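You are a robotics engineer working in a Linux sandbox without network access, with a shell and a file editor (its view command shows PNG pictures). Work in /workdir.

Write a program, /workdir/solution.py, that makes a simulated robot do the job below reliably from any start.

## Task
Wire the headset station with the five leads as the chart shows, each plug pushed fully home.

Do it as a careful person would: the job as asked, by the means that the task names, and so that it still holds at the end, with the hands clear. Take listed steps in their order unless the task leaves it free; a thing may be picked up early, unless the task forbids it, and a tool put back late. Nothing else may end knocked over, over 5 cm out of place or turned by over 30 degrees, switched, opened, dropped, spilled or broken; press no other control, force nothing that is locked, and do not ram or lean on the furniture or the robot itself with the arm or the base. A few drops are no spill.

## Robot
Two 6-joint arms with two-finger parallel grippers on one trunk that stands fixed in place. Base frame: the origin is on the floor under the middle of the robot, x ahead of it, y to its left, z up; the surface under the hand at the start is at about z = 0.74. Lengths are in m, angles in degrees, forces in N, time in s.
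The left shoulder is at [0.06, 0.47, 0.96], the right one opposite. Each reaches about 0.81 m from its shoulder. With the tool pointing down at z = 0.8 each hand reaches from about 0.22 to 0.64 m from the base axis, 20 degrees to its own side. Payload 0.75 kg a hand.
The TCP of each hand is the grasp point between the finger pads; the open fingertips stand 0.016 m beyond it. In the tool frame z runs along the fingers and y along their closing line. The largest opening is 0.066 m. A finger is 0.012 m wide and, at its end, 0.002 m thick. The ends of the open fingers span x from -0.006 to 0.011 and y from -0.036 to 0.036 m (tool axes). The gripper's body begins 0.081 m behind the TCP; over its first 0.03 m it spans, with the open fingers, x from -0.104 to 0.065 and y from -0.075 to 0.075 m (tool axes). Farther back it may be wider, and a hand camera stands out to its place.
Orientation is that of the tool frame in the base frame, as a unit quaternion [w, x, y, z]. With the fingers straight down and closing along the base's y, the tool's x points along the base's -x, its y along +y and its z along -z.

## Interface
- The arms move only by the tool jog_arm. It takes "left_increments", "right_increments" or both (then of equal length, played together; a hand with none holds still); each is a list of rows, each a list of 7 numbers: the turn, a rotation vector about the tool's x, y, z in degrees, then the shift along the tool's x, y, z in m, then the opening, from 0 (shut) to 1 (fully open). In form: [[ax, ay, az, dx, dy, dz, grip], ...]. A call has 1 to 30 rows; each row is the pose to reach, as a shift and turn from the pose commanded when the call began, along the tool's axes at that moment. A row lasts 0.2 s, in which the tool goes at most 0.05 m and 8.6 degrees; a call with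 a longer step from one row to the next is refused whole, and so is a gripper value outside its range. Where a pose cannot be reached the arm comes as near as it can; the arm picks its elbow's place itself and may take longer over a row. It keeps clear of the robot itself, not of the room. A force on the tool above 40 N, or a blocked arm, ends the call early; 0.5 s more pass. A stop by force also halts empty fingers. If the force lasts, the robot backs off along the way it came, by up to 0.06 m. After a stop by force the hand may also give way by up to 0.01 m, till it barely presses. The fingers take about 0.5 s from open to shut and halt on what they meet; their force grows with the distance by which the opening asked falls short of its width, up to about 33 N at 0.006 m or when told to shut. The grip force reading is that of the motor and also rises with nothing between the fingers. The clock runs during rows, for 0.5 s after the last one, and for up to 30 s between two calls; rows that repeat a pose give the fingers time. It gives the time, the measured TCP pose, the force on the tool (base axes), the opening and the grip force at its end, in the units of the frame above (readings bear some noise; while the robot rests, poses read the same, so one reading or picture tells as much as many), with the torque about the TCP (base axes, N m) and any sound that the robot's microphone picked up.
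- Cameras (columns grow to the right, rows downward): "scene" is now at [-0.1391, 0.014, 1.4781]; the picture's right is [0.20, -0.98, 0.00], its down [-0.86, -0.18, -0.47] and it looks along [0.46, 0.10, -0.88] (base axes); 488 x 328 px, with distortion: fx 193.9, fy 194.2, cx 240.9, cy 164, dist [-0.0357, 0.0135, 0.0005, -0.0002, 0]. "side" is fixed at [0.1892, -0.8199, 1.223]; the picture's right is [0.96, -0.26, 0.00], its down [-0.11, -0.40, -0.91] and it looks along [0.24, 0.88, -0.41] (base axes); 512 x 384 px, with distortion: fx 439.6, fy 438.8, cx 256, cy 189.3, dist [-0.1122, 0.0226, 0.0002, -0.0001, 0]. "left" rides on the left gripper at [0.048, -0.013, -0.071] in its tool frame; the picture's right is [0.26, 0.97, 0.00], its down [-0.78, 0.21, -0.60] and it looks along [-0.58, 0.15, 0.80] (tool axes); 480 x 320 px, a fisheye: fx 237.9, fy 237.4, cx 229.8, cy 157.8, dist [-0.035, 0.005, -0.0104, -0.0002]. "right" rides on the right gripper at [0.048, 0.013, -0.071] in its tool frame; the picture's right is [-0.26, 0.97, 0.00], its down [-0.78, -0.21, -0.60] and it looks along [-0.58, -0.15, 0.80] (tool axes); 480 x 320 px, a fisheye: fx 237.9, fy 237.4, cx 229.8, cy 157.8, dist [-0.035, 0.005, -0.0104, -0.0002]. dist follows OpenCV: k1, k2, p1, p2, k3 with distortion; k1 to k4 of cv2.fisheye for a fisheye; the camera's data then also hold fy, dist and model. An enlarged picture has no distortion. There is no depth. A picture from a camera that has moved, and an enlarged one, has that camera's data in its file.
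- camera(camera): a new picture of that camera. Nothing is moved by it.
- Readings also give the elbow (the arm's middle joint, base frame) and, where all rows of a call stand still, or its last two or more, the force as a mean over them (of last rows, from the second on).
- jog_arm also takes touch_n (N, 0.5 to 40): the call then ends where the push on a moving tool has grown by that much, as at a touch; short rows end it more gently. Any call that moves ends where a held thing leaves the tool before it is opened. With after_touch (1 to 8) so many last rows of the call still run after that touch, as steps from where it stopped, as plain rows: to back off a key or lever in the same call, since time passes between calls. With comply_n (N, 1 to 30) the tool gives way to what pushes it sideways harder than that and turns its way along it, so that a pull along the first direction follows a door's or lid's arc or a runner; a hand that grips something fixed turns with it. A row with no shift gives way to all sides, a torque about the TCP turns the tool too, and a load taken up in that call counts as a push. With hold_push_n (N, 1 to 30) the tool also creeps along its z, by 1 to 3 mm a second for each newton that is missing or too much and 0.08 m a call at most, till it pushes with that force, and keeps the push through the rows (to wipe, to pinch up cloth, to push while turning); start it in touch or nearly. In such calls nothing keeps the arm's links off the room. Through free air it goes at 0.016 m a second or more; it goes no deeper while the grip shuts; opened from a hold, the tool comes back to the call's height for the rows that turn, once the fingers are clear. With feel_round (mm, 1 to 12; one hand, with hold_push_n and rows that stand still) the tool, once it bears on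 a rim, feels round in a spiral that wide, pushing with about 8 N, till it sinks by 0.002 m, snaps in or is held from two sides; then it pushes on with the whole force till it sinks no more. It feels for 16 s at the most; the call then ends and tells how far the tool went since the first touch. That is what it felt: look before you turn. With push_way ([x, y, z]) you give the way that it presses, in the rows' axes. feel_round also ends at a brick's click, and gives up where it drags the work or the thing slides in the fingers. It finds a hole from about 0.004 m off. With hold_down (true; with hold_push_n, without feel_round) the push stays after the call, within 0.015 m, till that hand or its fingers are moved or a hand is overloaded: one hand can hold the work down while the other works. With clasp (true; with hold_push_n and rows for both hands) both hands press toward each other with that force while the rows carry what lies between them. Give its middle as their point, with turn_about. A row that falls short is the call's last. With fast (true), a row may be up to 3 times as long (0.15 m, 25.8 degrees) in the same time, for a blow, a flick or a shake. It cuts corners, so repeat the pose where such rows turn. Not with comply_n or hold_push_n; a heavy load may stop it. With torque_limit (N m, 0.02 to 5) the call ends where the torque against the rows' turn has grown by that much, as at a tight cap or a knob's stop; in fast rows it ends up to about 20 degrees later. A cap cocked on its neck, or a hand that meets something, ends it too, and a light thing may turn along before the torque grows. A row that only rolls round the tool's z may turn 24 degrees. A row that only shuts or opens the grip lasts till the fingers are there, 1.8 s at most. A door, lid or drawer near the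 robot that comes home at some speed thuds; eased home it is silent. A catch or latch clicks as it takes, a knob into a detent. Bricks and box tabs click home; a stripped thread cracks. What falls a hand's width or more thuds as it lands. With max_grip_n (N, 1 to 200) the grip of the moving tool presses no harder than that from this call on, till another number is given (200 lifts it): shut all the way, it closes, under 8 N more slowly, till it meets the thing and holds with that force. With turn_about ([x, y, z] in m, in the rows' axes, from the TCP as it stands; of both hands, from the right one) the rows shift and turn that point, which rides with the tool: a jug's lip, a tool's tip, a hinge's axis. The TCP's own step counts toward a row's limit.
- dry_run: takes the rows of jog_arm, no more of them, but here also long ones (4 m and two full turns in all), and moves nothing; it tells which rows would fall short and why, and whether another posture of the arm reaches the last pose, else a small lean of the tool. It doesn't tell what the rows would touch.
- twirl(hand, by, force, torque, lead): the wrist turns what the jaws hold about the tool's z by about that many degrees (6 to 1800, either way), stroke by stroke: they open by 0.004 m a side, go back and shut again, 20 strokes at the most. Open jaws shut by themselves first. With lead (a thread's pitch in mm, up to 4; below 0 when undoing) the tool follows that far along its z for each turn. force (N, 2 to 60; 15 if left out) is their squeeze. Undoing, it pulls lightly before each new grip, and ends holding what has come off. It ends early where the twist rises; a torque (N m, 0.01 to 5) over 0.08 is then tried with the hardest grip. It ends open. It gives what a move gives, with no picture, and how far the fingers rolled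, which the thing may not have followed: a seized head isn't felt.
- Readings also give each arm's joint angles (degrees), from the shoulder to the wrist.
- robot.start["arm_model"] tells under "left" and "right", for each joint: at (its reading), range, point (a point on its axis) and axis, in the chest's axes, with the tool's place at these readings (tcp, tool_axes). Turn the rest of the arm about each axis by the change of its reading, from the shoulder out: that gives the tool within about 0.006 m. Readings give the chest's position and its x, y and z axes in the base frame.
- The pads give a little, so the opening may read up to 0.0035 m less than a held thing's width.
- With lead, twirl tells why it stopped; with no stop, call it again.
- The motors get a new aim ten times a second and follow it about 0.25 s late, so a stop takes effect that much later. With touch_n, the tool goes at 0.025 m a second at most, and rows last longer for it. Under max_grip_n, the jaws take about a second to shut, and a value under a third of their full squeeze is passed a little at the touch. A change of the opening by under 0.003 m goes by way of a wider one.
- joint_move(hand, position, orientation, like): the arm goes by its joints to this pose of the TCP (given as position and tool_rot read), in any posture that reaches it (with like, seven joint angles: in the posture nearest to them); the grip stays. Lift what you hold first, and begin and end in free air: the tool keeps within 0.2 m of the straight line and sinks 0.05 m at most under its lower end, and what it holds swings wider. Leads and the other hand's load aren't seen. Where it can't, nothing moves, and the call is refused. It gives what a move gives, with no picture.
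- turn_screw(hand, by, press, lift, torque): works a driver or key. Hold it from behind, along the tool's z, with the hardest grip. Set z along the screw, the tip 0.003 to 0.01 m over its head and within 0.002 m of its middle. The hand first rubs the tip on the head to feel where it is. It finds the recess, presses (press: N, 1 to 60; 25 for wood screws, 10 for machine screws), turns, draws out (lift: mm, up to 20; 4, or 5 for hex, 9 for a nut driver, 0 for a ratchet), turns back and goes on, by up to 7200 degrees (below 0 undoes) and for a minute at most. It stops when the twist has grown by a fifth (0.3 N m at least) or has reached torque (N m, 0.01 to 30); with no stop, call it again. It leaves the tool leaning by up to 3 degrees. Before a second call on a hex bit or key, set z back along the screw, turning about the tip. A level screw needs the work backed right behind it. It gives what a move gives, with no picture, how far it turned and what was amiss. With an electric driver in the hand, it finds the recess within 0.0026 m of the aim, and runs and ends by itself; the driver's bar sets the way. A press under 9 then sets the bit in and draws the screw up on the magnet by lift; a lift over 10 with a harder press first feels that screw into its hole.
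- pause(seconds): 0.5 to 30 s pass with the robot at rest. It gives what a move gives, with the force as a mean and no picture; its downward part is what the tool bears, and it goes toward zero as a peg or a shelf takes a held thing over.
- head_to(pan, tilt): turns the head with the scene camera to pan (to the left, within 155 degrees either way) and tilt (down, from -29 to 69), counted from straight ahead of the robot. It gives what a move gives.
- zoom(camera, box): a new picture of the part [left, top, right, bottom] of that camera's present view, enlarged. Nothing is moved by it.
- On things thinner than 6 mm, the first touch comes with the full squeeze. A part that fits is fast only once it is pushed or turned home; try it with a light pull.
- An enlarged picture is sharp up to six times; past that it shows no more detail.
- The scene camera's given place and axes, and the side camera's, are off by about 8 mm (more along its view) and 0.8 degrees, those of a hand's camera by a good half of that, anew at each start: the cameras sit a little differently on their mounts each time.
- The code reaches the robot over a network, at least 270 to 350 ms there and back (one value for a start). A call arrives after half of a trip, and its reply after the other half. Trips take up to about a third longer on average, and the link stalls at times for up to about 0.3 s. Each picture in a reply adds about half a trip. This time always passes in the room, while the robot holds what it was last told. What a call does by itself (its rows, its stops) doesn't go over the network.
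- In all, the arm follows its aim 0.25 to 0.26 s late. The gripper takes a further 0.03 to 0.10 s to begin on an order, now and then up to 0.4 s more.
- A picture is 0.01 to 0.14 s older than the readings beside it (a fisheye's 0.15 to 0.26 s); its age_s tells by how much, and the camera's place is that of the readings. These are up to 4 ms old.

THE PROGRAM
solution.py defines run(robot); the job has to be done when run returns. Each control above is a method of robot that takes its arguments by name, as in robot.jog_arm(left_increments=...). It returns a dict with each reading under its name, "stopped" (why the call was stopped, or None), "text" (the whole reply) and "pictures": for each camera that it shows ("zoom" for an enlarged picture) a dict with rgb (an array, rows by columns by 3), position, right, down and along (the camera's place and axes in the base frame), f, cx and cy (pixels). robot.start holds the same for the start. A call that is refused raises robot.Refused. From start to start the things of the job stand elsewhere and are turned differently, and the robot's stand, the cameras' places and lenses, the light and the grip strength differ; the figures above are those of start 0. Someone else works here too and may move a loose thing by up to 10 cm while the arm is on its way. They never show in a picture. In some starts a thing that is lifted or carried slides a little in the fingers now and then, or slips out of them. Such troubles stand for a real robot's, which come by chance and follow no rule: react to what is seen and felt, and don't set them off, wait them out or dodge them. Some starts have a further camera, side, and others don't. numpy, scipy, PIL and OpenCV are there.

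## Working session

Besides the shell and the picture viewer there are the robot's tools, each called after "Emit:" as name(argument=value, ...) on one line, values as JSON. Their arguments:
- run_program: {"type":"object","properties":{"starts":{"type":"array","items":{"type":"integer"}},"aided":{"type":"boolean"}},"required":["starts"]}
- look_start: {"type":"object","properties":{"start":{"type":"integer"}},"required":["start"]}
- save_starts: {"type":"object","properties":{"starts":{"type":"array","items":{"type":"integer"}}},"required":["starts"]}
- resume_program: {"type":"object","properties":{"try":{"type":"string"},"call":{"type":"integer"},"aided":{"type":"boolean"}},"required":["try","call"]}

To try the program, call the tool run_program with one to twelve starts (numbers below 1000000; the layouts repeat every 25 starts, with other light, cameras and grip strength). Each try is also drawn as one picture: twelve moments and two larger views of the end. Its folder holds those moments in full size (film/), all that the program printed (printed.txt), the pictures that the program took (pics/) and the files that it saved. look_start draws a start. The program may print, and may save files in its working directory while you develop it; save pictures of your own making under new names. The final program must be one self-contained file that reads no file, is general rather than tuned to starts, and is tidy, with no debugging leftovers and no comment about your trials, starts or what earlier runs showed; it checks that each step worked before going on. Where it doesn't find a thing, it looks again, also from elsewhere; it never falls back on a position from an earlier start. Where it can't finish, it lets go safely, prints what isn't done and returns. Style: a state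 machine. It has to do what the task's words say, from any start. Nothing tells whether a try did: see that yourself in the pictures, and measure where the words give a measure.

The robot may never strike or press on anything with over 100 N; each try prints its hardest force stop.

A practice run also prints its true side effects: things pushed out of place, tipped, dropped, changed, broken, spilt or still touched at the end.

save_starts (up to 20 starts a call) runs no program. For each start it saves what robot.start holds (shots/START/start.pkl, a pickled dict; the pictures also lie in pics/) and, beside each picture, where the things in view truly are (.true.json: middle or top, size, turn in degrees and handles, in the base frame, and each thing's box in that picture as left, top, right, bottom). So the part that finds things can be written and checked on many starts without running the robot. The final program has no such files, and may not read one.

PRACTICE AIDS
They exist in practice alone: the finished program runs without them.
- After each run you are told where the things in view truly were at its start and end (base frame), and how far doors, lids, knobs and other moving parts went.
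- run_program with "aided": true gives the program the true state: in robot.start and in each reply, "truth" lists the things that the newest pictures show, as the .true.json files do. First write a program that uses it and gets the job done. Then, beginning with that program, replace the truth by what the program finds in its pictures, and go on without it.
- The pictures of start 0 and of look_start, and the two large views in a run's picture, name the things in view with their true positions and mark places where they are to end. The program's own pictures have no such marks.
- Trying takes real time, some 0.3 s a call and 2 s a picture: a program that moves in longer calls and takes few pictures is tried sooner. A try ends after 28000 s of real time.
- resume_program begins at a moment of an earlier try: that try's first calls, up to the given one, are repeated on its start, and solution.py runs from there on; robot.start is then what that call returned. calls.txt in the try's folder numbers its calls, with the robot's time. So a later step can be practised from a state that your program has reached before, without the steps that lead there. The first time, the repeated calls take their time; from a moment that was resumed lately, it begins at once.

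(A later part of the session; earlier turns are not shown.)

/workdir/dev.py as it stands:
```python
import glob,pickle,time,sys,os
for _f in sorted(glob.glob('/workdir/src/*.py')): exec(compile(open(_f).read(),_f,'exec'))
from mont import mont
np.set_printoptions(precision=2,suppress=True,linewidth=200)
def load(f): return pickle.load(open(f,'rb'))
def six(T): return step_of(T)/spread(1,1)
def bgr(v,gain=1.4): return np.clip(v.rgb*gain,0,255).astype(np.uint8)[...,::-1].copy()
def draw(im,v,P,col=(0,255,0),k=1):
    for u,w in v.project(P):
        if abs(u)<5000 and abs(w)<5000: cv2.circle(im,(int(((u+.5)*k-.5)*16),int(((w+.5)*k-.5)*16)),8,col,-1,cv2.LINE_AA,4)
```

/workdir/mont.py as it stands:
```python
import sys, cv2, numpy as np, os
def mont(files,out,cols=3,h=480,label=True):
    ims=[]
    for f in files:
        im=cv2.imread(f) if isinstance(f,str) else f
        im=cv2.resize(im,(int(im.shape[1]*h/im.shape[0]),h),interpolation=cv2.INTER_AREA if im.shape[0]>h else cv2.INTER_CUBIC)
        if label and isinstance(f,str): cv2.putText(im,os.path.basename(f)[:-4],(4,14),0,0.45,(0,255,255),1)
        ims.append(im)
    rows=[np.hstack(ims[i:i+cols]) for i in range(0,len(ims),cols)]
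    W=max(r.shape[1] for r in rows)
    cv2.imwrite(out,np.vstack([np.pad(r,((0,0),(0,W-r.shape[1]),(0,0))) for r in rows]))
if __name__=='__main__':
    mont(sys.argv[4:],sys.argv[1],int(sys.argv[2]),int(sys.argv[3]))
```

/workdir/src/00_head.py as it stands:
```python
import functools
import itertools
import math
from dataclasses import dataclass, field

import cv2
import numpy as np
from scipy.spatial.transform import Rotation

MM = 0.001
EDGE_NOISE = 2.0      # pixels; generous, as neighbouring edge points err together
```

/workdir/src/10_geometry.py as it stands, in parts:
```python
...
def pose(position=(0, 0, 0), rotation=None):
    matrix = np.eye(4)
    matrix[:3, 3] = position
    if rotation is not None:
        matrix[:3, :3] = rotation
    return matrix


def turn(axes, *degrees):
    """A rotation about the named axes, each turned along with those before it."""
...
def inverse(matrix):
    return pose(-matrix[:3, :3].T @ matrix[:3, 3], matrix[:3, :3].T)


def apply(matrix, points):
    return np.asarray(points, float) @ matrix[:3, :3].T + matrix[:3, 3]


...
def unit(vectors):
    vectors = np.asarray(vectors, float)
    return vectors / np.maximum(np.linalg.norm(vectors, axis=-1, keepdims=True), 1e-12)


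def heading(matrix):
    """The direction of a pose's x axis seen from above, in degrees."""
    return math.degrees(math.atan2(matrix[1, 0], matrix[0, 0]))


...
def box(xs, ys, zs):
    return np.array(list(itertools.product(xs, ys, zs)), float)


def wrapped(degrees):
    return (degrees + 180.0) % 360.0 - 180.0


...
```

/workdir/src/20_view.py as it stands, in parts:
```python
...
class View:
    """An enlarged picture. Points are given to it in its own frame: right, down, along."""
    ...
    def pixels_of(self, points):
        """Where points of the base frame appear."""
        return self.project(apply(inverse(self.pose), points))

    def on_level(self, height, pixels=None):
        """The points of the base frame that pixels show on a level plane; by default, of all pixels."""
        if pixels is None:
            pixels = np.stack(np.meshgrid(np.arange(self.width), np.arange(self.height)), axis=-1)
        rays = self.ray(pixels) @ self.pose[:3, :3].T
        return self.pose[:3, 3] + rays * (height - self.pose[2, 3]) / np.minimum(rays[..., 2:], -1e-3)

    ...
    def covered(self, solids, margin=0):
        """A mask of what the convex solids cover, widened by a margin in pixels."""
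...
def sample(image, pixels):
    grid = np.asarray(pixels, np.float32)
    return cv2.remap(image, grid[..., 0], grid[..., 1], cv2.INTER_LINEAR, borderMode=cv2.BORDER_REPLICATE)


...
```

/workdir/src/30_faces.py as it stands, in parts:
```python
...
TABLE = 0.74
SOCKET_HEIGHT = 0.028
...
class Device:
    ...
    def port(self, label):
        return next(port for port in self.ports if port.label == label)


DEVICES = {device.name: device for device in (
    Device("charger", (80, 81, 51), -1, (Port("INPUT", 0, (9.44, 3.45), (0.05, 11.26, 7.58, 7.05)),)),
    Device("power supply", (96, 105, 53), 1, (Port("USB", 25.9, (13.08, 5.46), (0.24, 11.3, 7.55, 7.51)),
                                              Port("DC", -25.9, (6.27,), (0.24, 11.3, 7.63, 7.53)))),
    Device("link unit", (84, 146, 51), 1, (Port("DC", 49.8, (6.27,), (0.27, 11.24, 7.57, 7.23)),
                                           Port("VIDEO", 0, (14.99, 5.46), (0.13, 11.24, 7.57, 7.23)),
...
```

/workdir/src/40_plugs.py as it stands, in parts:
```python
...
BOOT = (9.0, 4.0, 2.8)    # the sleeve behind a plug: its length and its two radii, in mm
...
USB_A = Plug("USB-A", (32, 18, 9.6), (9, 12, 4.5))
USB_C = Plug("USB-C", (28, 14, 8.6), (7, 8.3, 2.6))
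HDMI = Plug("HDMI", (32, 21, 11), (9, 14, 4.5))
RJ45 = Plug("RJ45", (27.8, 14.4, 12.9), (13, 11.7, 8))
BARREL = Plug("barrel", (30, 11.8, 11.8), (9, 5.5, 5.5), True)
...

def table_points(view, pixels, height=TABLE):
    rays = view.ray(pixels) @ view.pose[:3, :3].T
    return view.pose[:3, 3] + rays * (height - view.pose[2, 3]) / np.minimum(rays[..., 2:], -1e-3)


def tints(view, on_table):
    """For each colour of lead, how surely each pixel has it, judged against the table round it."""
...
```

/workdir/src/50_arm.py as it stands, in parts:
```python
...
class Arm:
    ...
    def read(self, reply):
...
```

```bash
cd /workdir; python3 - <<'EOF'
p='/workdir/src/40_plugs.py'; s=open(p).read()
i=s.index('def table_points'); s=s[:i]
open(p,'w').write(s)
p='/workdir/src/00_head.py'; s=open(p).read()
s=s.replace('from scipy.spatial','from scipy.ndimage import distance_transform_edt\nfrom scipy.spatial')
open(p,'w').write(s)
EOF
cat > src/45_table.py <<'EOF'
@functools.cache
def plug_probes(plug):
    """Points of a lying plug, from its middle: on its body, on its boot, and (twice over) clear of it."""
    length, width, height = np.array(plug.body) * [0.5, 0.5, 0.5 if not plug.round else 0.2]
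    body = box(np.linspace(2.5 - length, length - 2.5, 5), (2.5 - width, 0, width - 2.5), [height])
    boot = box(-length - np.array([2, 4, 6, 9, 13]), [0], [1])
    clear = np.vstack([box(np.linspace(2 - length, length - 2, 4), (-width - 3, width + 3), [0]),
                       box((-length - 4, -length - 8), (-7.5, 7.5), [0]),
                       box([length + 3.5], (1 - width, width - 1), [0]),
                       box(length + plug.tip[0] + np.array([3, 6, 9]), [0], [0])])
    return [(points * MM).astype(np.float32) for points in (body, boot, clear + [0, 0, height], clear - [0, 0, height])]


class Tabletop:
    """What a view shows of the table: for each colour of lead, how surely each pixel has it."""

    def __init__(self, view, standing):
        """Standing: the convex solids, in the base frame, that hide the table."""
        self.view = view
        x, y, _ = np.moveaxis(view.on_level(TABLE), -1, 0)
        solids = [apply(inverse(view.pose), solid) for solid in standing]
        hidden = view.hidden | view.covered([solid for solid in solids if solid[:, 2].min() > 0.01], 2)
        self.seen = (hidden == 0) & (x > 0.16) & (x < 0.62) & (np.abs(y) < 0.6)
        red, green, blue = np.moveaxis(self.contrast(), -1, 0)
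        light, chroma = (red + green + blue) / 3, np.maximum(np.abs(red - green), np.abs(blue - green))

        def above(value, low, high):
            return np.clip((value - low) / (high - low), 0, 1)

        self.tints = {"blue": above(blue - red, 0.3, 0.6),
                      "red": above(red - green, 0.3, 0.6),
                      "yellow": above(green - blue, 0.35, 0.7) * above(green - red, -0.6, -0.4),
                      "white": above(light, 0.12, 0.3) * above(-chroma, -0.3, -0.15),
                      "black": above(-light, 0.25, 0.55) * above(-chroma, -0.35, -0.2)}
        self.anything = (np.max(list(self.tints.values()), axis=0) * self.seen).astype(np.float32)

    def contrast(self):
        """The logarithm of each pixel's colour, less that of the table round it."""
        view, logs = self.view, np.log(self.view.smooth + 6)
        if not self.seen.any():
            return 0 * logs
        depth = np.median(apply(inverse(view.pose), view.on_level(TABLE)[self.seen][::50])[:, 2])
        stride = int(np.clip(view.f * 3 * MM / depth, 1, 12))
        unseen = ~self.seen[::stride, ::stride]
        filled = logs[::stride, ::stride][tuple(distance_transform_edt(unseen, return_indices=True)[1])]
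        window = min(int(view.f * 0.04 / depth / stride), 40) * 2 + 1
        table = cv2.medianBlur(np.round(filled * 45).astype(np.uint8), max(window, 7)).astype(np.float32) / 45
        return logs - cv2.resize(table, (view.width, view.height))

    def clutter(self, points):
        """The share of these points of the base frame behind which a lead or plug shows."""
        return float(sample(self.anything, self.view.pixels_of(points)[None]).mean())

    def plugs(self, colour, plug):
        """Likely poses of such plugs lying on the table, best first, each after its score."""
        view, level = self.view, TABLE + plug.body[2] / 2 * MM
        tint = np.where(self.seen, self.tints[colour], 0.45).astype(np.float32)
        thick = cv2.distanceTransform((tint > 0.5).astype(np.uint8), cv2.DIST_L2, 3)
        v, u = np.nonzero((thick >= cv2.dilate(thick, np.ones((5, 5)))) & (thick > 1))
        places = view.on_level(level, np.stack([u, v], axis=1))
        radii = thick[v, u] * apply(inverse(view.pose), places)[:, 2] / view.f
        seeds = []
        for index in np.argsort(-radii):
            if 3 * MM < radii[index] < 25 * MM and all(np.linalg.norm(places[index] - seed) > 10 * MM for seed in seeds):
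                seeds.append(places[index])
        shifts = box(range(-14, 15, 2), range(-14, 15, 2), [0]) * MM
        turns = np.array([turn("z", yaw) for yaw in range(0, 360, 6)])
        found = []
        for seed in seeds[:14]:
            values = []
            for probes in plug_probes(plug):
                pixels = view.pixels_of((seed + shifts)[:, None, None] + (turns @ probes.T).transpose(0, 2, 1))
                values.append(sample(tint, pixels.reshape(-1, len(probes), 2)))
            score = 0.7 * values[0].mean(axis=1) + 0.3 * values[1].mean(axis=1) - np.minimum(*values[2:]).mean(axis=1)
            for _ in range(2):
                shift, way = divmod(int(score.argmax()), len(turns))
                found.append((float(score.max()), pose(seed + shifts[shift], turns[way])))
                score[np.repeat(np.linalg.norm(shifts - shifts[shift], axis=1) < 11 * MM, len(turns))] = 0
        return distinct([(score, middle @ pose([plug.body[0] / 2 * MM, 0, 0])) for score, middle in found], plug)


def middle_of(plug, placed):
    return apply(placed, [-plug.body[0] / 2 * MM, 0, 0])


def distinct(found, plug):
    """Of scored poses of a plug, the likely ones, best first, without those that overlap a better one."""
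    def overlap(one, other):
        along, across, _ = apply(inverse(one), middle_of(plug, other)) / MM
        return abs(along + plug.body[0] / 2) < 0.8 * plug.body[0] and abs(across) < 0.75 * plug.body[1]

    best = []
    for score, placed in sorted(found, key=lambda item: -item[0]):
        if score > 0.4 and not any(overlap(other, placed) for _, other in best):
            best.append((score, placed))
    return best


def find_link_unit(view):
    """The middle of the blue case in a wide view of the table, or None."""
    places = view.on_level(TABLE + SOCKET_HEIGHT)
    near = (np.abs(places[..., 0] - 0.57) < 0.17) & (np.abs(places[..., 1]) < 0.45)
    logs = np.log(view.smooth + 6)
    blue = logs[..., 2] - logs[..., 0]
    mask = cv2.morphologyEx(((blue > np.median(blue[near]) + 0.35) & near).astype(np.uint8), cv2.MORPH_CLOSE, np.ones((3, 3)))
    contours, _ = cv2.findContours(cv2.morphologyEx(mask, cv2.MORPH_OPEN, np.ones((3, 3))), cv2.RETR_EXTERNAL, cv2.CHAIN_APPROX_SIMPLE)
    if not contours:
        return None
    moments = cv2.moments(cv2.convexHull(max(contours, key=cv2.contourArea)))
    if moments["m00"] < 0.006 * view.f ** 2:
        return None
    return view.on_level(TABLE + SOCKET_HEIGHT, np.array([moments["m10"], moments["m01"]]) / moments["m00"])


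EOF
cat > tmp/t2.py <<'EOF'
exec(open('/workdir/dev.py').read())
ROW={'charger':0.311,'power supply':0.173,'link unit':0,'mini computer':-0.194,'router':-0.359}
def case(device):
    d,w,h=device.size
    return box((0,d*MM),(-w/2*MM,w/2*MM),(-SOCKET_HEIGHT,h*MM-SOCKET_HEIGHT))
KIND={'white':(USB_C,USB_A),'red':(BARREL,),'black':(HDMI,),'blue':(USB_A,),'yellow':(RJ45,)}
ims=[]
for s in range(12):
    D=[load(f) for f in sorted(glob.glob(f'runs/012_start{s}/v/00[345]*.pkl'))]
    w=View(D[0]['pic']); L=find_link_unit(w)-[0.042,0,0]
    t0=time.time()
    T=[Tabletop(View(d['pic']),[apply(pose(L+[0,y,0]),case(DEVICES[n])) for n,y in ROW.items()]) for d in D[1:]]
    print('start',s,L*1000)
    if s in (0,3,7): ims+=[(np.stack([t.tints['black'],t.tints['white'],~t.seen],-1)*255).astype(np.uint8) for t in T]
    for col,ks in KIND.items():
        for k in ks:
            c=distinct(sum([t.plugs(col,k) for t in T],[]),k); o=[]
            for sc,p in c[:5]:
                tr=[t for d in D for t in d['truth'] if t['name']==col+' plug']; m=apply(p,[(k.tip[0]-BOOT[0]-k.body[0])/2*MM,0,0])
                t=min(tr,key=lambda t:np.linalg.norm(m-t['centre']))
                o.append('%.2f'%sc+'(%d,%d,%d,w%d)'%(*((m-t['centre'])[:2]/MM),wrapped(heading(p)-t['yaw']-90),t['size'][0]/MM))
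            if col in('white','black') or len(o)!=2 or c[1][0]<0.85: print('   ',col,k.name,*o)
print(time.time()-t0)
mont(ims,'tmp/a.png',2,400)
EOF
python3 tmp/t2.py
```

```text
start 0 [573.92 -18.69 768.  ]
    white USB-C 1.00(25,-6,-3,w14) 0.94(27,-8,1,w18) 0.87(-164,495,45,w14) 0.71(159,288,-177,w14) 0.66(156,-397,145,w18)
    white USB-A 1.00(23,-8,1,w18) 0.93(23,-5,-3,w14) 0.87(-164,492,-165,w14) 0.73(163,-396,145,w18) 0.66(161,287,-177,w14)
    black HDMI 0.83(0,6,-10,w21) 0.73(20,-10,-4,w21) 0.59(76,-494,56,w21) 0.55(-32,-59,180,w21) 0.53(-241,351,24,w21)
start 1 [532.65 140.87 768.  ]
    white USB-C 0.99(-8,0,1,w18) 0.93(-10,-3,-4,w14) 0.71(81,-398,-166,w18) 0.57(79,-258,-172,w18) 0.53(-16,141,110,w14)
    white USB-A 0.98(-9,-3,-4,w18) 0.73(-14,-2,-4,w14) 0.64(77,-395,-172,w18) 0.55(-8,54,-142,w14) 0.54(-19,138,116,w14)
    black HDMI 0.83(-16,-4,-5,w21) 0.76(-24,-3,-5,w21) 0.55(-57,-728,-17,w21) 0.53(-58,0,-173,w21) 0.53(-172,16,-173,w21)
    blue USB-A 0.95(-11,-6,-5,w18) 0.93(-12,-6,-5,w18) 0.50(-170,21,-155,w18)
start 2 [547.09 -50.09 768.  ]
    white USB-C 0.99(2,9,-2,w14) 0.97(-199,593,-68,w14) 0.96(5,8,0,w18) 0.95(-195,533,94,w14) 0.86(-185,83,-66,w18)
    white USB-A 0.99(1,10,0,w18) 0.86(-197,591,-68,w14) 0.85(-195,531,94,w14) 0.74(3,10,4,w14) 0.73(-184,81,-60,w18)
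    black HDMI 0.98(-2,6,1,w21) 0.94(-3,6,-3,w21) 0.91(-156,433,175,w21) 0.82(-100,432,-179,w21) 0.76(-4,430,-173,w21)
    yellow RJ45 0.93(0,9,3,w14) 0.93(-1,10,5,w14) 0.66(-27,1,165,w14) 0.49(-89,-34,179,w14)
start 3 [480.27  91.9  768.  ]
    white USB-C 0.99(-10,-1,-3,w14) 0.97(-6,0,3,w18) 0.87(140,-134,75,w18) 0.67(108,32,-111,w14) 0.56(-160,-352,75,w18)
    white USB-A 1.00(-12,0,-3,w18) 0.76(-10,0,3,w14) 0.74(144,-135,75,w18) 0.69(108,31,-105,w14) 0.61(91,11,-153,w14)
    red barrel 1.00(-12,3,2,w12) 1.00(-14,4,2,w12) 0.76(-37,-1,176,w12)
    black HDMI 0.83(-17,-2,-2,w21) 0.69(-23,2,-2,w21) 0.62(77,-189,118,w21) 0.55(-80,37,-176,w21) 0.54(-64,26,-2,w21)
    blue USB-A 0.98(-16,-5,-4,w18) 0.97(-14,-6,-4,w18) 0.53(-131,37,-178,w18)
    yellow RJ45 0.99(-14,0,-2,w14) 0.98(-15,1,-2,w14) 0.79(-42,3,118,w14)
start 4 [481.85  44.35 768.  ]
    white USB-C 1.00(-10,2,1,w14) 0.91(-234,309,-89,w14) 0.89(-233,253,-77,w14) 0.86(-11,2,-5,w18) 0.79(52,-261,151,w18)
    white USB-A 1.00(-13,2,1,w18) 0.91(-14,3,1,w14) 0.77(-232,307,-83,w14) 0.75(-231,252,-77,w14) 0.69(53,-258,151,w18)
    red barrel 0.99(-13,2,3,w12) 0.98(-15,2,3,w12) 0.73(-131,-73,177,w12) 0.71(-91,-43,3,w12) 0.70(-42,-13,177,w12)
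    black HDMI 0.93(-16,1,-4,w21) 0.87(-15,2,-4,w21) 0.56(-90,27,-172,w21) 0.55(-139,49,176,w21) 0.54(-130,42,-172,w21)
start 5 [486.27  46.   768.  ]
    white USB-C 1.00(-3,3,2,w14) 0.94(0,2,-3,w18) 0.69(-18,14,177,w18) 0.66(102,-346,-153,w18) 0.58(3,122,-81,w14)
    white USB-A 0.99(-5,3,-3,w18) 0.94(-5,3,-3,w14) 0.62(6,127,-63,w14) 0.58(100,-344,-153,w18) 0.45(36,403,-117,w14)
    black HDMI 0.76(-12,0,-5,w21) 0.71(-13,1,1,w21) 0.55(12,193,-71,w21) 0.53(-123,36,-5,w21)
start 6 [548.95  88.51 768.  ]
    white USB-C 1.00(6,-3,-3,w14) 0.96(7,-3,-3,w18) 0.71(149,-400,159,w18) 0.60(150,-260,165,w18) 0.44(45,-107,147,w18)
    white USB-A 1.00(6,-3,-3,w18) 0.77(3,-3,-3,w14) 0.65(146,-395,147,w18) 0.50(143,-256,153,w18)
    black HDMI 0.96(0,-6,-4,w21) 0.92(0,-6,-4,w21) 0.55(-60,15,2,w21) 0.54(-102,29,-10,w21) 0.54(-60,14,-172,w21)
start 7 [539.19 -75.09 768.  ]
    white USB-C 0.99(-2,-14,0,w14) 0.98(0,-14,2,w18) 0.90(-271,521,97,w14) 0.72(-276,571,-47,w14) 0.68(100,-431,-159,w18)
    white USB-A 0.95(-3,-14,-3,w18) 0.88(-4,-14,-5,w14) 0.85(-273,519,103,w14) 0.60(-272,566,-41,w14) 0.56(103,-428,-165,w18)
    black HDMI 0.87(-235,392,-171,w21) 0.81(-109,0,-93,w21) 0.79(-145,392,-177,w21) 0.79(-202,392,-9,w21) 0.78(-72,390,-171,w21)
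start 8 [563.15  38.08 768.  ]
    white USB-C 0.99(19,-1,2,w14) 0.98(20,0,2,w18) 0.75(-272,35,-76,w14) 0.56(-267,32,-76,w18) 0.55(100,-501,152,w18)
    white USB-A 1.00(16,0,2,w18) 0.87(20,-1,2,w14) 0.62(-271,34,-76,w14) 0.48(-271,24,-88,w18) 0.47(92,-498,152,w18)
    black HDMI 0.98(9,0,1,w21) 0.94(10,-2,1,w21) 0.75(171,-469,109,w21) 0.66(155,199,109,w21) 0.63(153,168,-71,w21)
start 9 [494.39  49.56 768.  ]
    white USB-C 1.00(0,8,-2,w14) 0.91(3,9,4,w18) 0.89(-205,162,-110,w14) 0.78(91,-428,154,w18) 0.77(91,-285,148,w18)
    white USB-A 1.00(0,7,-2,w18) 0.88(-1,8,-2,w14) 0.78(76,-421,136,w18) 0.72(-203,161,-104,w14) 0.67(133,-425,-20,w18)
    red barrel 0.99(-4,2,0,w12) 0.99(-4,1,0,w12) 0.68(-29,-10,174,w12) 0.67(-55,-28,-6,w12)
    black HDMI 0.92(-4,9,-3,w21) 0.88(-5,8,-3,w21) 0.67(90,-490,117,w21) 0.56(-132,61,177,w21) 0.56(-67,32,-177,w21)
start 10 [542.08 -21.18 768.  ]
    white USB-C 0.99(-4,-13,-3,w14) 0.96(2,-17,-3,w18) 0.87(130,-413,-147,w18) 0.80(-270,562,-51,w14) 0.64(86,363,-123,w14)
    white USB-A 0.97(-5,-23,135,w14) 0.96(-1,-15,-3,w18) 0.85(-271,567,-51,w14) 0.81(128,-412,-147,w18) 0.57(78,358,-117,w14)
    red barrel 1.00(-5,-16,1,w12) 1.00(-3,-16,1,w12) 0.81(-28,-12,175,w12)
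    black HDMI 0.97(-10,-11,-3,w21) 0.93(-9,-11,-3,w21) 0.76(116,465,-147,w21) 0.74(-150,460,-147,w21) 0.71(-105,50,-63,w21)
    yellow RJ45 0.91(-7,-15,3,w14) 0.88(-17,-19,165,w14) 0.45(-132,-61,21,w14) 0.44(-153,-82,-171,w14)
start 11 [527.92 -25.33 768.  ]
    white USB-C 0.97(-162,572,-107,w14) 0.96(48,569,1,w14) 0.95(-2,-11,4,w18) 0.94(-172,516,55,w14) 0.91(-6,-14,1,w14)
    white USB-A 0.90(-174,514,61,w14) 0.85(49,567,1,w14) 0.84(-8,-14,4,w18) 0.79(-162,571,-107,w14) 0.72(22,564,175,w14)
    black HDMI 0.80(-87,-32,-123,w21) 0.75(-222,340,165,w21) 0.74(-105,339,-27,w21) 0.73(-158,340,165,w21) 0.73(-78,339,165,w21)
    yellow RJ45 0.84(-20,-8,-179,w14) 0.80(-14,-10,-3,w14)
2.054685354232788
```

View /workdir/tmp/a.png

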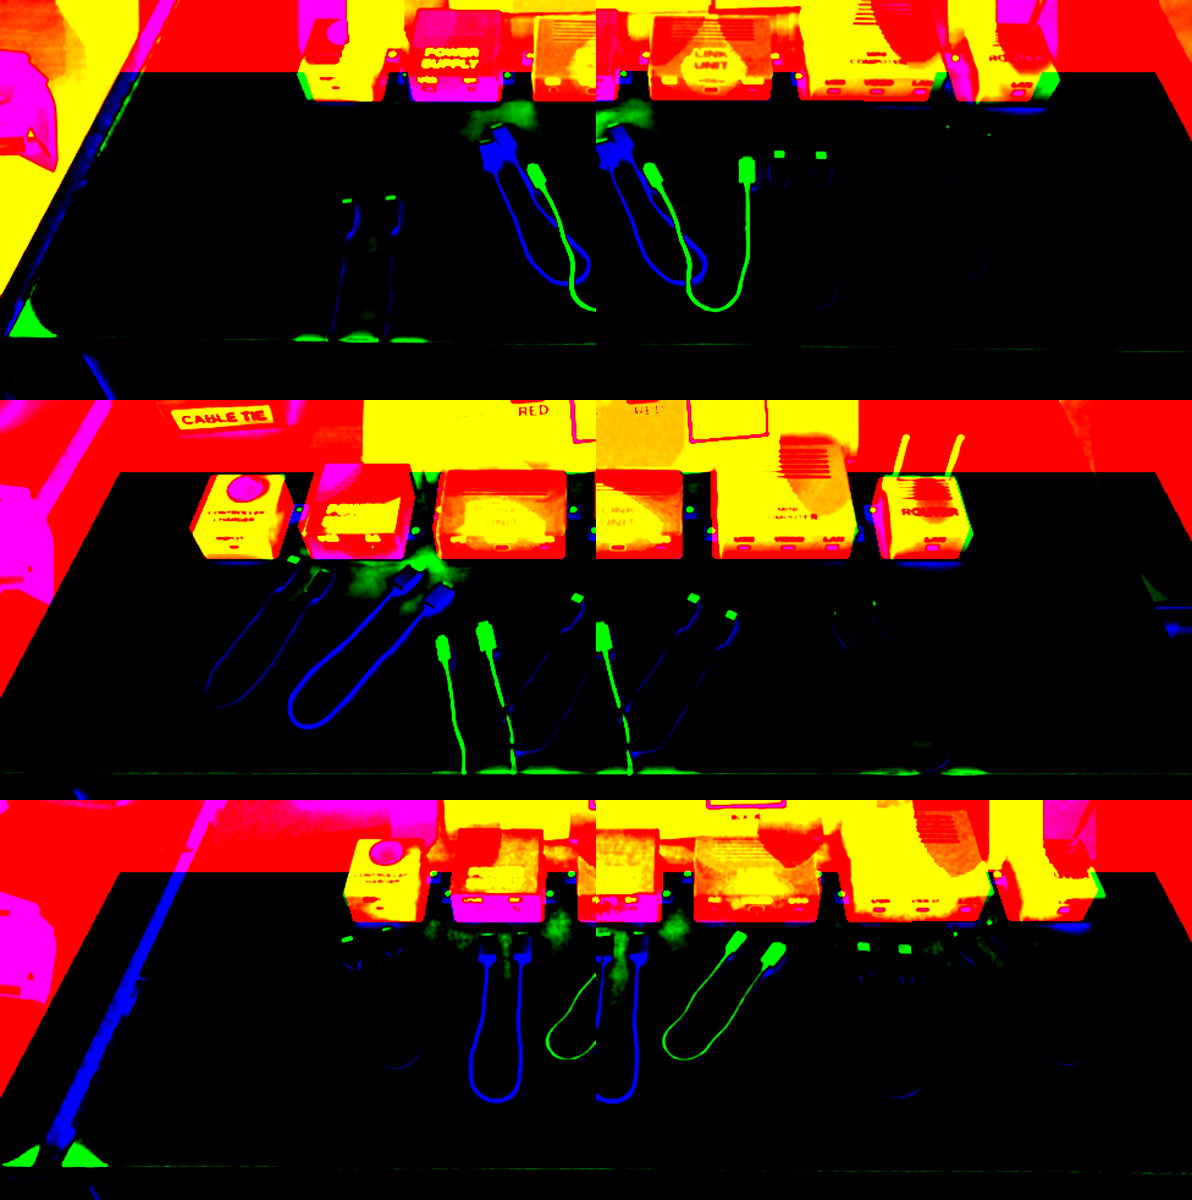

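```bash
cd /workdir; python3 mont.py tmp/a.png 3 440 shots/0/pics/000_side.png shots/3/pics/*side.png shots/7/pics/*side.png shots/0/pics/000_left.png shots/0/pics/000_right.png shots/3/pics/000_right.png 2>&1 || ls shots/3/pics shots/7/pics
```

```text
(no output)
```

View /workdir/tmp/a.png

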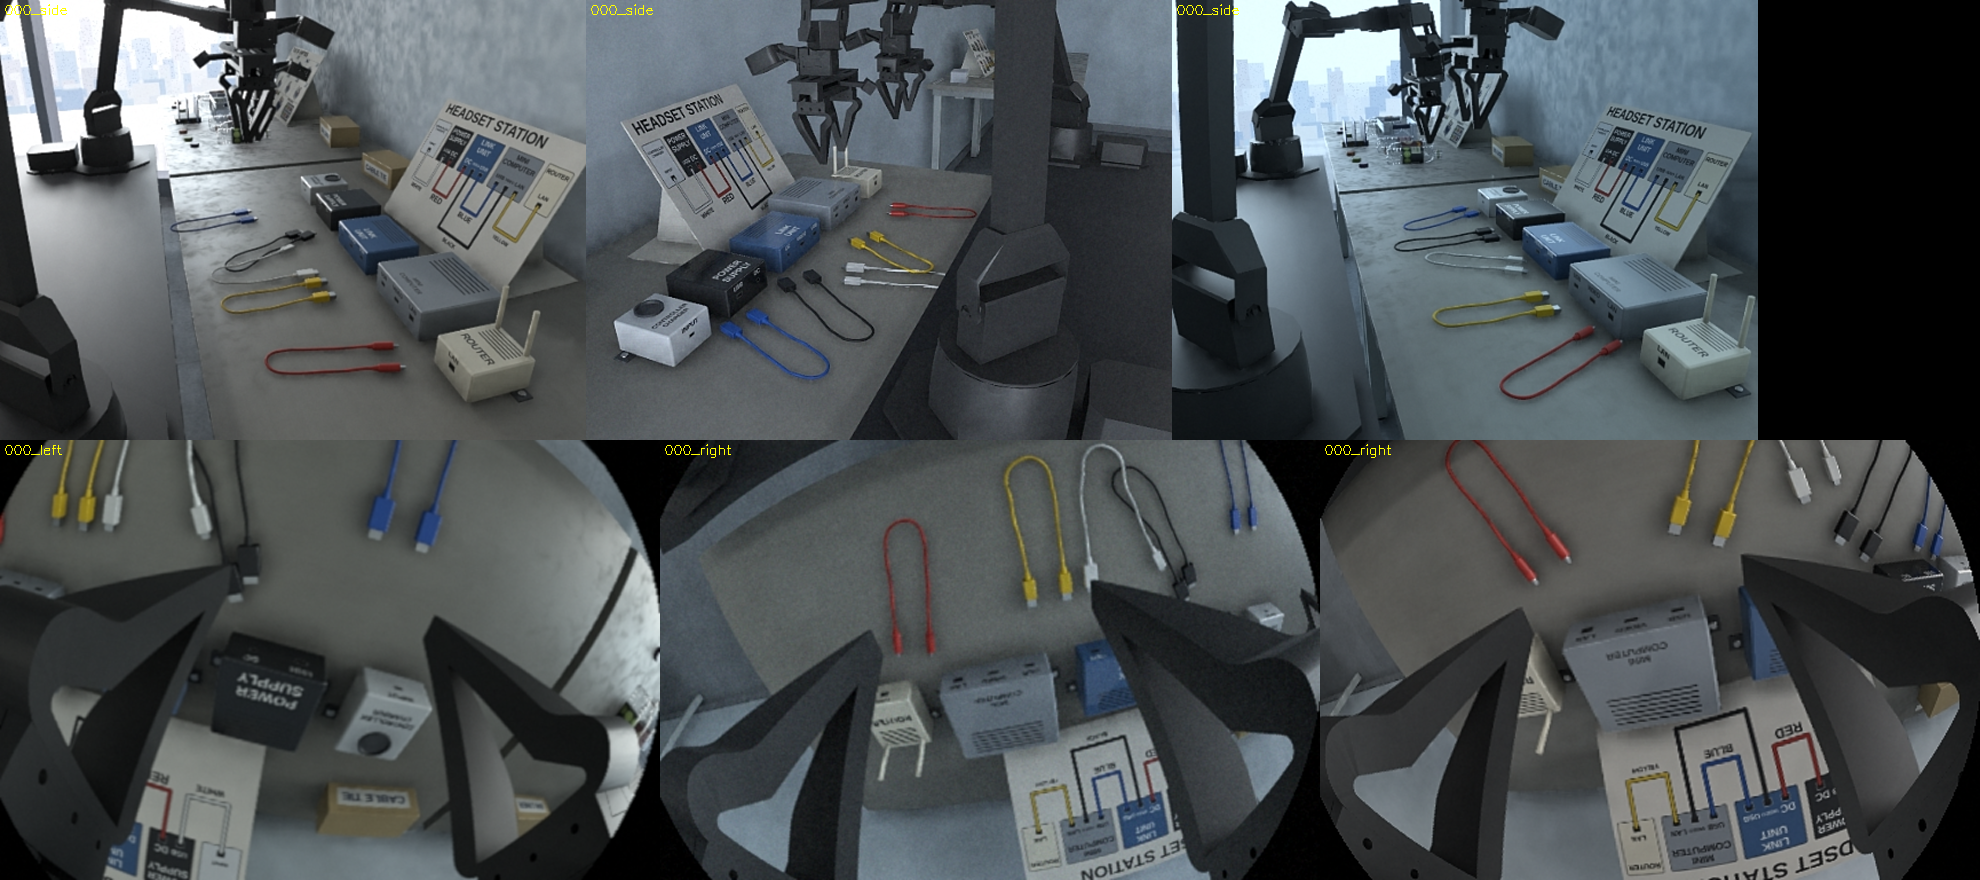

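```bash
cd /workdir; python3 - <<'EOF'
p='/workdir/src/00_head.py'; s=open(p).read()
s=s.replace('from scipy.ndimage import distance_transform_edt\n','')
open(p,'w').write(s)
p='/workdir/src/45_table.py'; s=open(p).read()
i=s.index('    def __init__(self, view, standing):'); j=s.index('        light, chroma =')
s=s[:i]+'''    def __init__(self, view, station, nearest):
        """Nearest: the least x at which the view shows the table."""
        self.view = view
        places = view.on_level(TABLE)
        solids = [apply(inverse(view.pose), solid) for solid in station.solids()]
        hidden = view.hidden | view.covered([solid for solid in solids if solid[:, 2].min() > 0.01], 2)
        self.seen = (hidden == 0) & (places[..., 0] > nearest) & station.faces(places)
        red, green, blue = np.moveaxis(self.contrast(station.gap(places)), -1, 0)
'''+s[j:]
i=s.index('    def contrast(self):'); j=s.index('    def clutter(')
s=s[:i]+'''    def contrast(self, gap):
        """The logarithm of each pixel's colour less that of the table, which darkens toward the devices."""
        logs, known = np.log(self.view.smooth + 6), self.seen[::4, ::4]
        if known.sum() < 20:
            return 0 * logs
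        u, v = np.meshgrid(np.linspace(-0.5, 0.5, self.view.width), np.linspace(-0.5, 0.5, self.view.height))
        terms = np.stack([1 + 0 * u, u, v, u * u, u * v, v * v, np.exp(-gap / 0.012), np.exp(-gap / 0.04)], axis=-1)
        rows, values = terms[::4, ::4][known], logs[::4, ::4][known]
        usual = np.vstack([np.median(values, axis=0), np.zeros((5, 3)), np.full((2, 3), -0.15)])
        shading, firmness = usual, np.diag([0, 1, 1, 3, 3, 3, 1, 1])
        for tolerance in (0.3, 0.2, 0.15, 0.1, 0.1):
            weight = 1 / (1 + (np.linalg.norm(values - rows @ shading, axis=1, keepdims=True) / tolerance) ** 2) ** 2
            shading = np.linalg.solve(rows.T @ (rows * weight) + firmness, rows.T @ (values * weight) + firmness @ usual)
        return (logs - terms @ shading).astype(np.float32)

'''+s[j:]
open(p,'w').write(s)
EOF
cat > src/42_station.py <<'EOF'
# ---------------------------------------------------------------------------------------------
# The station: the chart, and what is known of the devices and sockets
# ---------------------------------------------------------------------------------------------

@dataclass(frozen=True)
class Socket:
    colour: str
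    device: Device
    port: Port
    plug: Plug

    def __str__(self):
        return f"{self.colour} lead, {self.device.name} {self.port.label}"


CHART = tuple(Socket(colour, DEVICES[name], DEVICES[name].port(label), plug) for colour, name, label, plug in (
    ("white", "charger", "INPUT", USB_C), ("white", "power supply", "USB", USB_A),
    ("red", "power supply", "DC", BARREL), ("red", "link unit", "DC", BARREL),
    ("black", "link unit", "VIDEO", HDMI), ("black", "mini computer", "VIDEO", HDMI),
    ("blue", "link unit", "USB", USB_A), ("blue", "mini computer", "USB", USB_A),
    ("yellow", "mini computer", "LAN", RJ45), ("yellow", "router", "LAN", RJ45)))

DEVICE_GAP = 0.045        # between neighbours in the row, roughly
ANTENNAS = np.array([[0.06, -0.04, 0.0], [0.1, 0.04, 0.1]])
PLATFORM = np.array([[-0.3, -0.7, 0.0], [0.175, 0.7, 0.85]])


def partner(socket):
    return next(other for other in CHART if other.colour == socket.colour and other != socket)


def case(device):
    """The lowest and the highest corner of a device's case, in its frame."""
    depth, width, height = np.array(device.size) * MM
    return np.array([[0, -width / 2, -SOCKET_HEIGHT], [depth, width / 2, height - SOCKET_HEIGHT]])


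def envelope(plug):
    """The same for a plug's body and boot."""
    length, width, height = np.array(plug.body) * MM
    return np.array([[-length - BOOT[0] * MM, -width / 2, -height / 2], [0, width / 2, height / 2]])


class Station:
    def __init__(self, link_middle):
        """Begins with a guess at the row of devices, from the middle of the link unit."""
        link = DEVICES["link unit"]
        widths = np.array([device.size[1] * MM + DEVICE_GAP for device in DEVICES.values()])
        places = dict(zip(DEVICES.values(), widths / 2 - np.cumsum(widths)))
        self.fronts = {device: pose(link_middle + [-link.size[0] / 2 * MM, y - places[link], 0])
                       for device, y in places.items()}
        self.found = set()        # devices whose front a hand camera has measured
        self.filled = set()       # sockets with a plug in them

    def locate(self, device, front):
        """Notes a measured front, and shifts along with it the devices that are still guessed."""
        shift = (front - self.fronts[device])[:3, 3]
        for other in set(self.fronts) - self.found:
            self.fronts[other] = pose(shift) @ self.fronts[other]
        self.fronts[device] = front
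        self.found.add(device)

    def home(self, socket):
        """The pose of a plug that is fully home in a socket."""
        return self.fronts[socket.device] @ pose([0, socket.port.y * MM, 0])

    def boxes(self, apart_from=None):
        """What stands on the table: the frame and the two corners of each thing's box."""
        return ([(front, case(device)) for device, front in self.fronts.items()]
                + [(self.home(socket), envelope(socket.plug)) for socket in self.filled - {apart_from}])

    def solids(self):
        margin = np.array([[-1, -3, -1], [1, 3, 3]]) * MM
        return [apply(frame, box(*(corners + margin).T)) for frame, corners in self.boxes()]

    def clearance(self, points, apart_from=None):
        """How near the points come to a device, a seated plug or the robot's platform."""
        nearest = math.inf
        for frame, (low, high) in self.boxes(apart_from) + [(self.fronts[DEVICES["router"]], ANTENNAS), (pose(), PLATFORM)]:
            local = apply(inverse(frame), points)
            nearest = min(nearest, np.maximum(low - local, local - high).max(axis=1).min())
        return nearest

    def gap(self, places):
        """How far each place on the table lies from the nearest device."""
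        gaps = []
        for device, front in self.fronts.items():
            local, (low, high) = apply(inverse(front), places)[..., :2], case(device)[:, :2]
            gaps.append(np.linalg.norm(np.maximum(np.maximum(low - local, local - high), 0), axis=-1))
        return np.min(gaps, axis=0)

    def faces(self, places):
        """Which places lie on the part of the table before the devices."""
        x, y, _ = np.array([front[:3, 3] for front in self.fronts.values()])[::-1].T
        return (places[..., 0] < np.interp(places[..., 1], y, x) + 0.008) & (np.abs(places[..., 1] - y.mean()) < 0.52)

    def lane(self):
        """The x up to which a plug can be carried along the row."""
        return min(front[0, 3] for front in self.fronts.values()) - 0.055


# ---------------------------------------------------------------------------------------------
# Finding things on the table
# ---------------------------------------------------------------------------------------------

EOF
python3 - <<'EOF'
p='/workdir/tmp/t2.py'; s=open(p).read()
i=s.index('ROW='); j=s.index('KIND=')
s=s[:i]+s[j:]
s=s.replace("L=find_link_unit(w)-[0.042,0,0]","L=find_link_unit(w); S=Station(L)").replace("[apply(pose(L+[0,y,0]),case(DEVICES[n])) for n,y in ROW.items()])","S,0.27)")
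open(p,'w').write(s)
EOF
python3 tmp/t2.py
```

```text
start 0 [615.92 -18.69 768.  ]
    white USB-C 1.00(25,-6,-3,w14) 0.95(27,-8,1,w18) 0.75(136,-381,127,w18) 0.43(146,276,-147,w14)
    white USB-A 1.00(23,-8,1,w18) 0.89(24,-5,3,w14) 0.65(135,-374,-77,w18)
    black HDMI 0.73(-8,4,-10,w21) 0.60(7,32,74,w21) 0.60(-34,-67,-162,w21) 0.56(17,-14,-4,w21) 0.56(-127,-116,168,w21)
start 1 [574.65 140.87 768.  ]
    white USB-C 0.99(-10,0,1,w18) 0.83(-14,-1,-172,w14)
    white USB-A 0.92(-9,-1,-4,w18) 0.66(-21,-3,-166,w14)
    black HDMI 0.96(-13,-4,1,w21) 0.88(-12,-3,1,w21) 0.84(-49,339,-155,w21) 0.66(31,-104,121,w21) 0.60(30,6,-83,w21)
    yellow RJ45 0.96(-11,-2,3,w14) 0.96(-11,0,3,w14) 0.86(-140,-50,81,w14)
start 2 [589.09 -50.09 768.  ]
    white USB-C 0.99(2,9,-2,w14) 0.96(5,8,0,w18)
    white USB-A 0.99(1,10,0,w18) 0.74(3,10,4,w14)
    red barrel 1.00(3,8,1,w12) 0.94(2,10,-1,w12) 0.59(-126,102,169,w12) 0.56(-137,97,-163,w12) 0.56(-159,87,131,w12)
    black HDMI 0.88(-1,6,1,w21) 0.87(-1,7,-3,w21) 0.71(-14,-92,81,w21) 0.59(112,38,79,w21) 0.59(112,-1,-101,w21)
    yellow RJ45 0.98(-1,9,3,w14) 0.98(0,9,-1,w14) 0.59(-79,-29,5,w14) 0.50(-120,-42,15,w14) 0.47(-107,-42,173,w14)
start 3 [522.27  91.9  768.  ]
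    white USB-C 0.99(-10,-1,-3,w14) 0.96(-8,0,3,w18)
    white USB-A 0.99(-11,-1,-3,w18) 0.76(-10,0,3,w14)
    red barrel 1.00(-13,3,2,w12) 1.00(-13,4,2,w12) 0.76(-39,-5,-178,w12)
    black HDMI 0.86(-16,-2,-2,w21) 0.85(-18,-2,-2,w21) 0.56(-64,28,-176,w21) 0.55(-19,78,3,w21) 0.55(-69,30,-176,w21)
    blue USB-A 1.00(-14,-4,2,w18) 0.99(-15,-5,2,w18) 0.53(-131,37,-178,w18)
    yellow RJ45 1.00(-14,0,-2,w14) 0.99(-15,0,-2,w14) 0.81(-42,3,118,w14)
start 4 [523.85  44.35 768.  ]
    white USB-C 1.00(-10,2,1,w14) 0.97(-11,2,1,w18) 0.62(-76,11,169,w18) 0.44(25,-241,121,w18)
    white USB-A 1.00(-13,3,1,w18) 0.86(-12,2,1,w14) 0.58(-87,-26,157,w14)
    red barrel 1.00(-13,2,3,w12) 0.99(-14,1,-3,w12) 0.79(-34,-12,-177,w12) 0.75(-44,-18,-177,w12) 0.72(-63,-28,-9,w12)
    black HDMI 0.77(-17,0,-10,w21) 0.73(-15,1,-4,w21) 0.57(-86,26,-172,w21) 0.55(-60,19,176,w21) 0.55(-68,20,-172,w21)
    yellow RJ45 1.00(-13,1,-1,w14) 0.99(-14,1,-1,w14) 0.61(-46,-17,179,w14)
start 5 [528.27  46.   768.  ]
    white USB-C 1.00(-6,3,-3,w14) 0.95(0,1,-3,w18) 0.69(-18,14,177,w18) 0.54(-121,78,177,w14) 0.40(-39,10,81,w18)
    white USB-A 0.99(-4,3,-3,w18) 0.86(-7,4,-3,w14) 0.52(-124,79,177,w14)
    black HDMI 0.85(-11,2,1,w21) 0.76(-14,-2,-11,w21) 0.60(16,80,109,w21) 0.53(-153,48,6,w21) 0.50(12,49,127,w21)
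start 6 [590.95  88.51 768.  ]
    white USB-C 1.00(6,-3,-3,w14) 0.99(7,-3,-3,w18)
    white USB-A 0.99(4,-3,-3,w18) 0.75(4,-3,-3,w14)
    red barrel 0.99(5,-3,-4,w12) 0.99(5,-3,2,w12) 0.77(-21,-11,-178,w12)
    black HDMI 0.85(0,-6,-4,w21) 0.83(1,-5,-4,w21) 0.55(-64,15,-172,w21) 0.54(-60,14,-172,w21) 0.54(-102,29,-10,w21)
start 7 [581.19 -75.09 768.  ]
    white USB-C 0.99(-2,-13,2,w18) 0.96(-4,-12,0,w14)
    white USB-A 0.93(-6,-13,-3,w18) 0.72(-3,-12,0,w14)
    black HDMI 0.73(-16,-15,-5,w21) 0.71(-15,-15,-165,w21) 0.57(20,-392,109,w21) 0.56(24,-159,-101,w21) 0.56(28,-13,-89,w21)
start 8 [605.15  38.08 768.  ]
    white USB-C 0.97(17,-1,2,w14) 0.96(17,0,2,w18)
    white USB-A 0.97(18,-1,2,w18) 0.74(17,-1,2,w14)
    black HDMI 0.94(8,-1,1,w21) 0.88(10,-2,1,w21) 0.69(149,43,127,w21) 0.65(165,-43,133,w21) 0.62(155,10,-71,w21)
start 9 [536.39  49.56 768.  ]
    white USB-C 1.00(0,8,-2,w14) 0.96(-1,6,-2,w18) 0.46(66,318,-140,w14)
    white USB-A 1.00(0,7,-2,w18) 0.86(-1,9,4,w14)
    red barrel 1.00(-4,1,0,w12) 1.00(-4,1,0,w12) 0.74(-26,-10,174,w12) 0.69(-54,-28,-6,w12)
    black HDMI 0.78(-4,9,3,w21) 0.77(-9,6,-9,w21) 0.57(-54,30,177,w21) 0.56(86,-112,-93,w21) 0.52(-49,162,-147,w21)
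    yellow RJ45 0.99(-6,3,3,w14) 0.99(-6,3,3,w14) 0.62(-36,-12,177,w14)
start 10 [584.08 -21.18 768.  ]
    white USB-C 0.97(-5,-24,129,w14) 0.97(0,-14,-3,w18) 0.46(46,338,-81,w14)
    white USB-A 0.99(-7,-23,135,w14) 0.95(-1,-15,-3,w18) 0.42(48,334,-75,w14)
    red barrel 1.00(-4,-16,1,w12) 1.00(-3,-18,1,w12) 0.80(-29,-12,175,w12)
    black HDMI 0.87(-10,-10,-3,w21) 0.84(-8,-12,3,w21) 0.72(-105,46,-63,w21) 0.56(71,15,-69,w21) 0.55(-69,17,-177,w21)
    yellow RJ45 0.97(-5,-15,3,w14) 0.95(-4,-16,-3,w14) 0.65(-32,-24,165,w14) 0.53(-133,-62,21,w14)
start 11 [569.92 -25.33 768.  ]
    white USB-C 0.94(-2,-11,4,w18) 0.87(-6,-14,1,w14)
    white USB-A 0.83(-12,-16,178,w18) 0.67(-3,-16,-5,w14)
    black HDMI 0.95(-15,-21,3,w21) 0.73(-17,-19,-159,w21) 0.66(7,13,39,w21) 0.66(5,-323,81,w21) 0.66(7,-137,75,w21)
1.375159502029419
```

```bash
cd /workdir; python3 - <<'EOF'
p='/workdir/src/45_table.py'; s=open(p).read()
s=s.replace("score = 0.7 * values[0].mean(axis=1) + 0.3 * values[1].mean(axis=1) - np.minimum(*values[2:]).mean(axis=1)","body, boot, clear = (value.mean(axis=1) for value in (*values[:2], np.minimum(*values[2:])))\n            score = body * (0.6 + 0.4 * boot) - clear")
s=s.replace("(2.5 - width, 0, width - 2.5)","(1.8 - width, 0, width - 1.8)")
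open(p,'w').write(s)
EOF
cat > tmp/t3.py <<'EOF'
exec(open('/workdir/dev.py').read())
ims=[]
for s,col,k in [(0,'black',HDMI),(4,'black',HDMI),(7,'black',HDMI),(9,'black',HDMI),(11,'black',HDMI),(10,'white',USB_C),(11,'white',USB_A),(1,'white',USB_C)]:
    D=[load(f) for f in sorted(glob.glob(f'runs/012_start{s}/v/00[345]*.pkl'))]
    w=View(D[0]['pic']); L=find_link_unit(w); S=Station(L)
    T=[Tabletop(View(d['pic']),S,0.27) for d in D[1:]]
    c=np.mean([t['centre'] for d in D for t in d['truth'] if t['name']==col+' plug'],0)
    t=min(T,key=lambda t:abs(t.view.pixels_of(c)[0]-244)); v=t.view; u,w_=v.pixels_of(c).astype(int); u=min(max(u,60),428); w_=max(w_,50)
    im=cv2.resize(bgr(v,1.5),None,fx=4,fy=4,interpolation=cv2.INTER_CUBIC)
    for sc,p in t.plugs(col,k)[:3]:
        P=(v.pixels_of(apply(p,[[0.01,0,0],[-0.03,0,0]]))+.5)*4; cv2.arrowedLine(im,tuple(P[1].astype(int)),tuple(P[0].astype(int)),(0,255,0),1); cv2.putText(im,'%.2f'%sc,tuple(P[1].astype(int)),0,0.5,(0,255,255))
    tm=cv2.resize(np.where(t.seen,t.tints[col],0.45).astype(np.float32),None,fx=4,fy=4)
    sl=np.s_[(w_-50)*4:(w_+50)*4,(u-60)*4:(u+60)*4]
    ims+=[im[sl],cv2.cvtColor((tm[sl]*255).astype(np.uint8),cv2.COLOR_GRAY2BGR)]
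mont(ims,'tmp/a.png',4,300)
EOF
python3 tmp/t3.py
```

```text
(no output)
```

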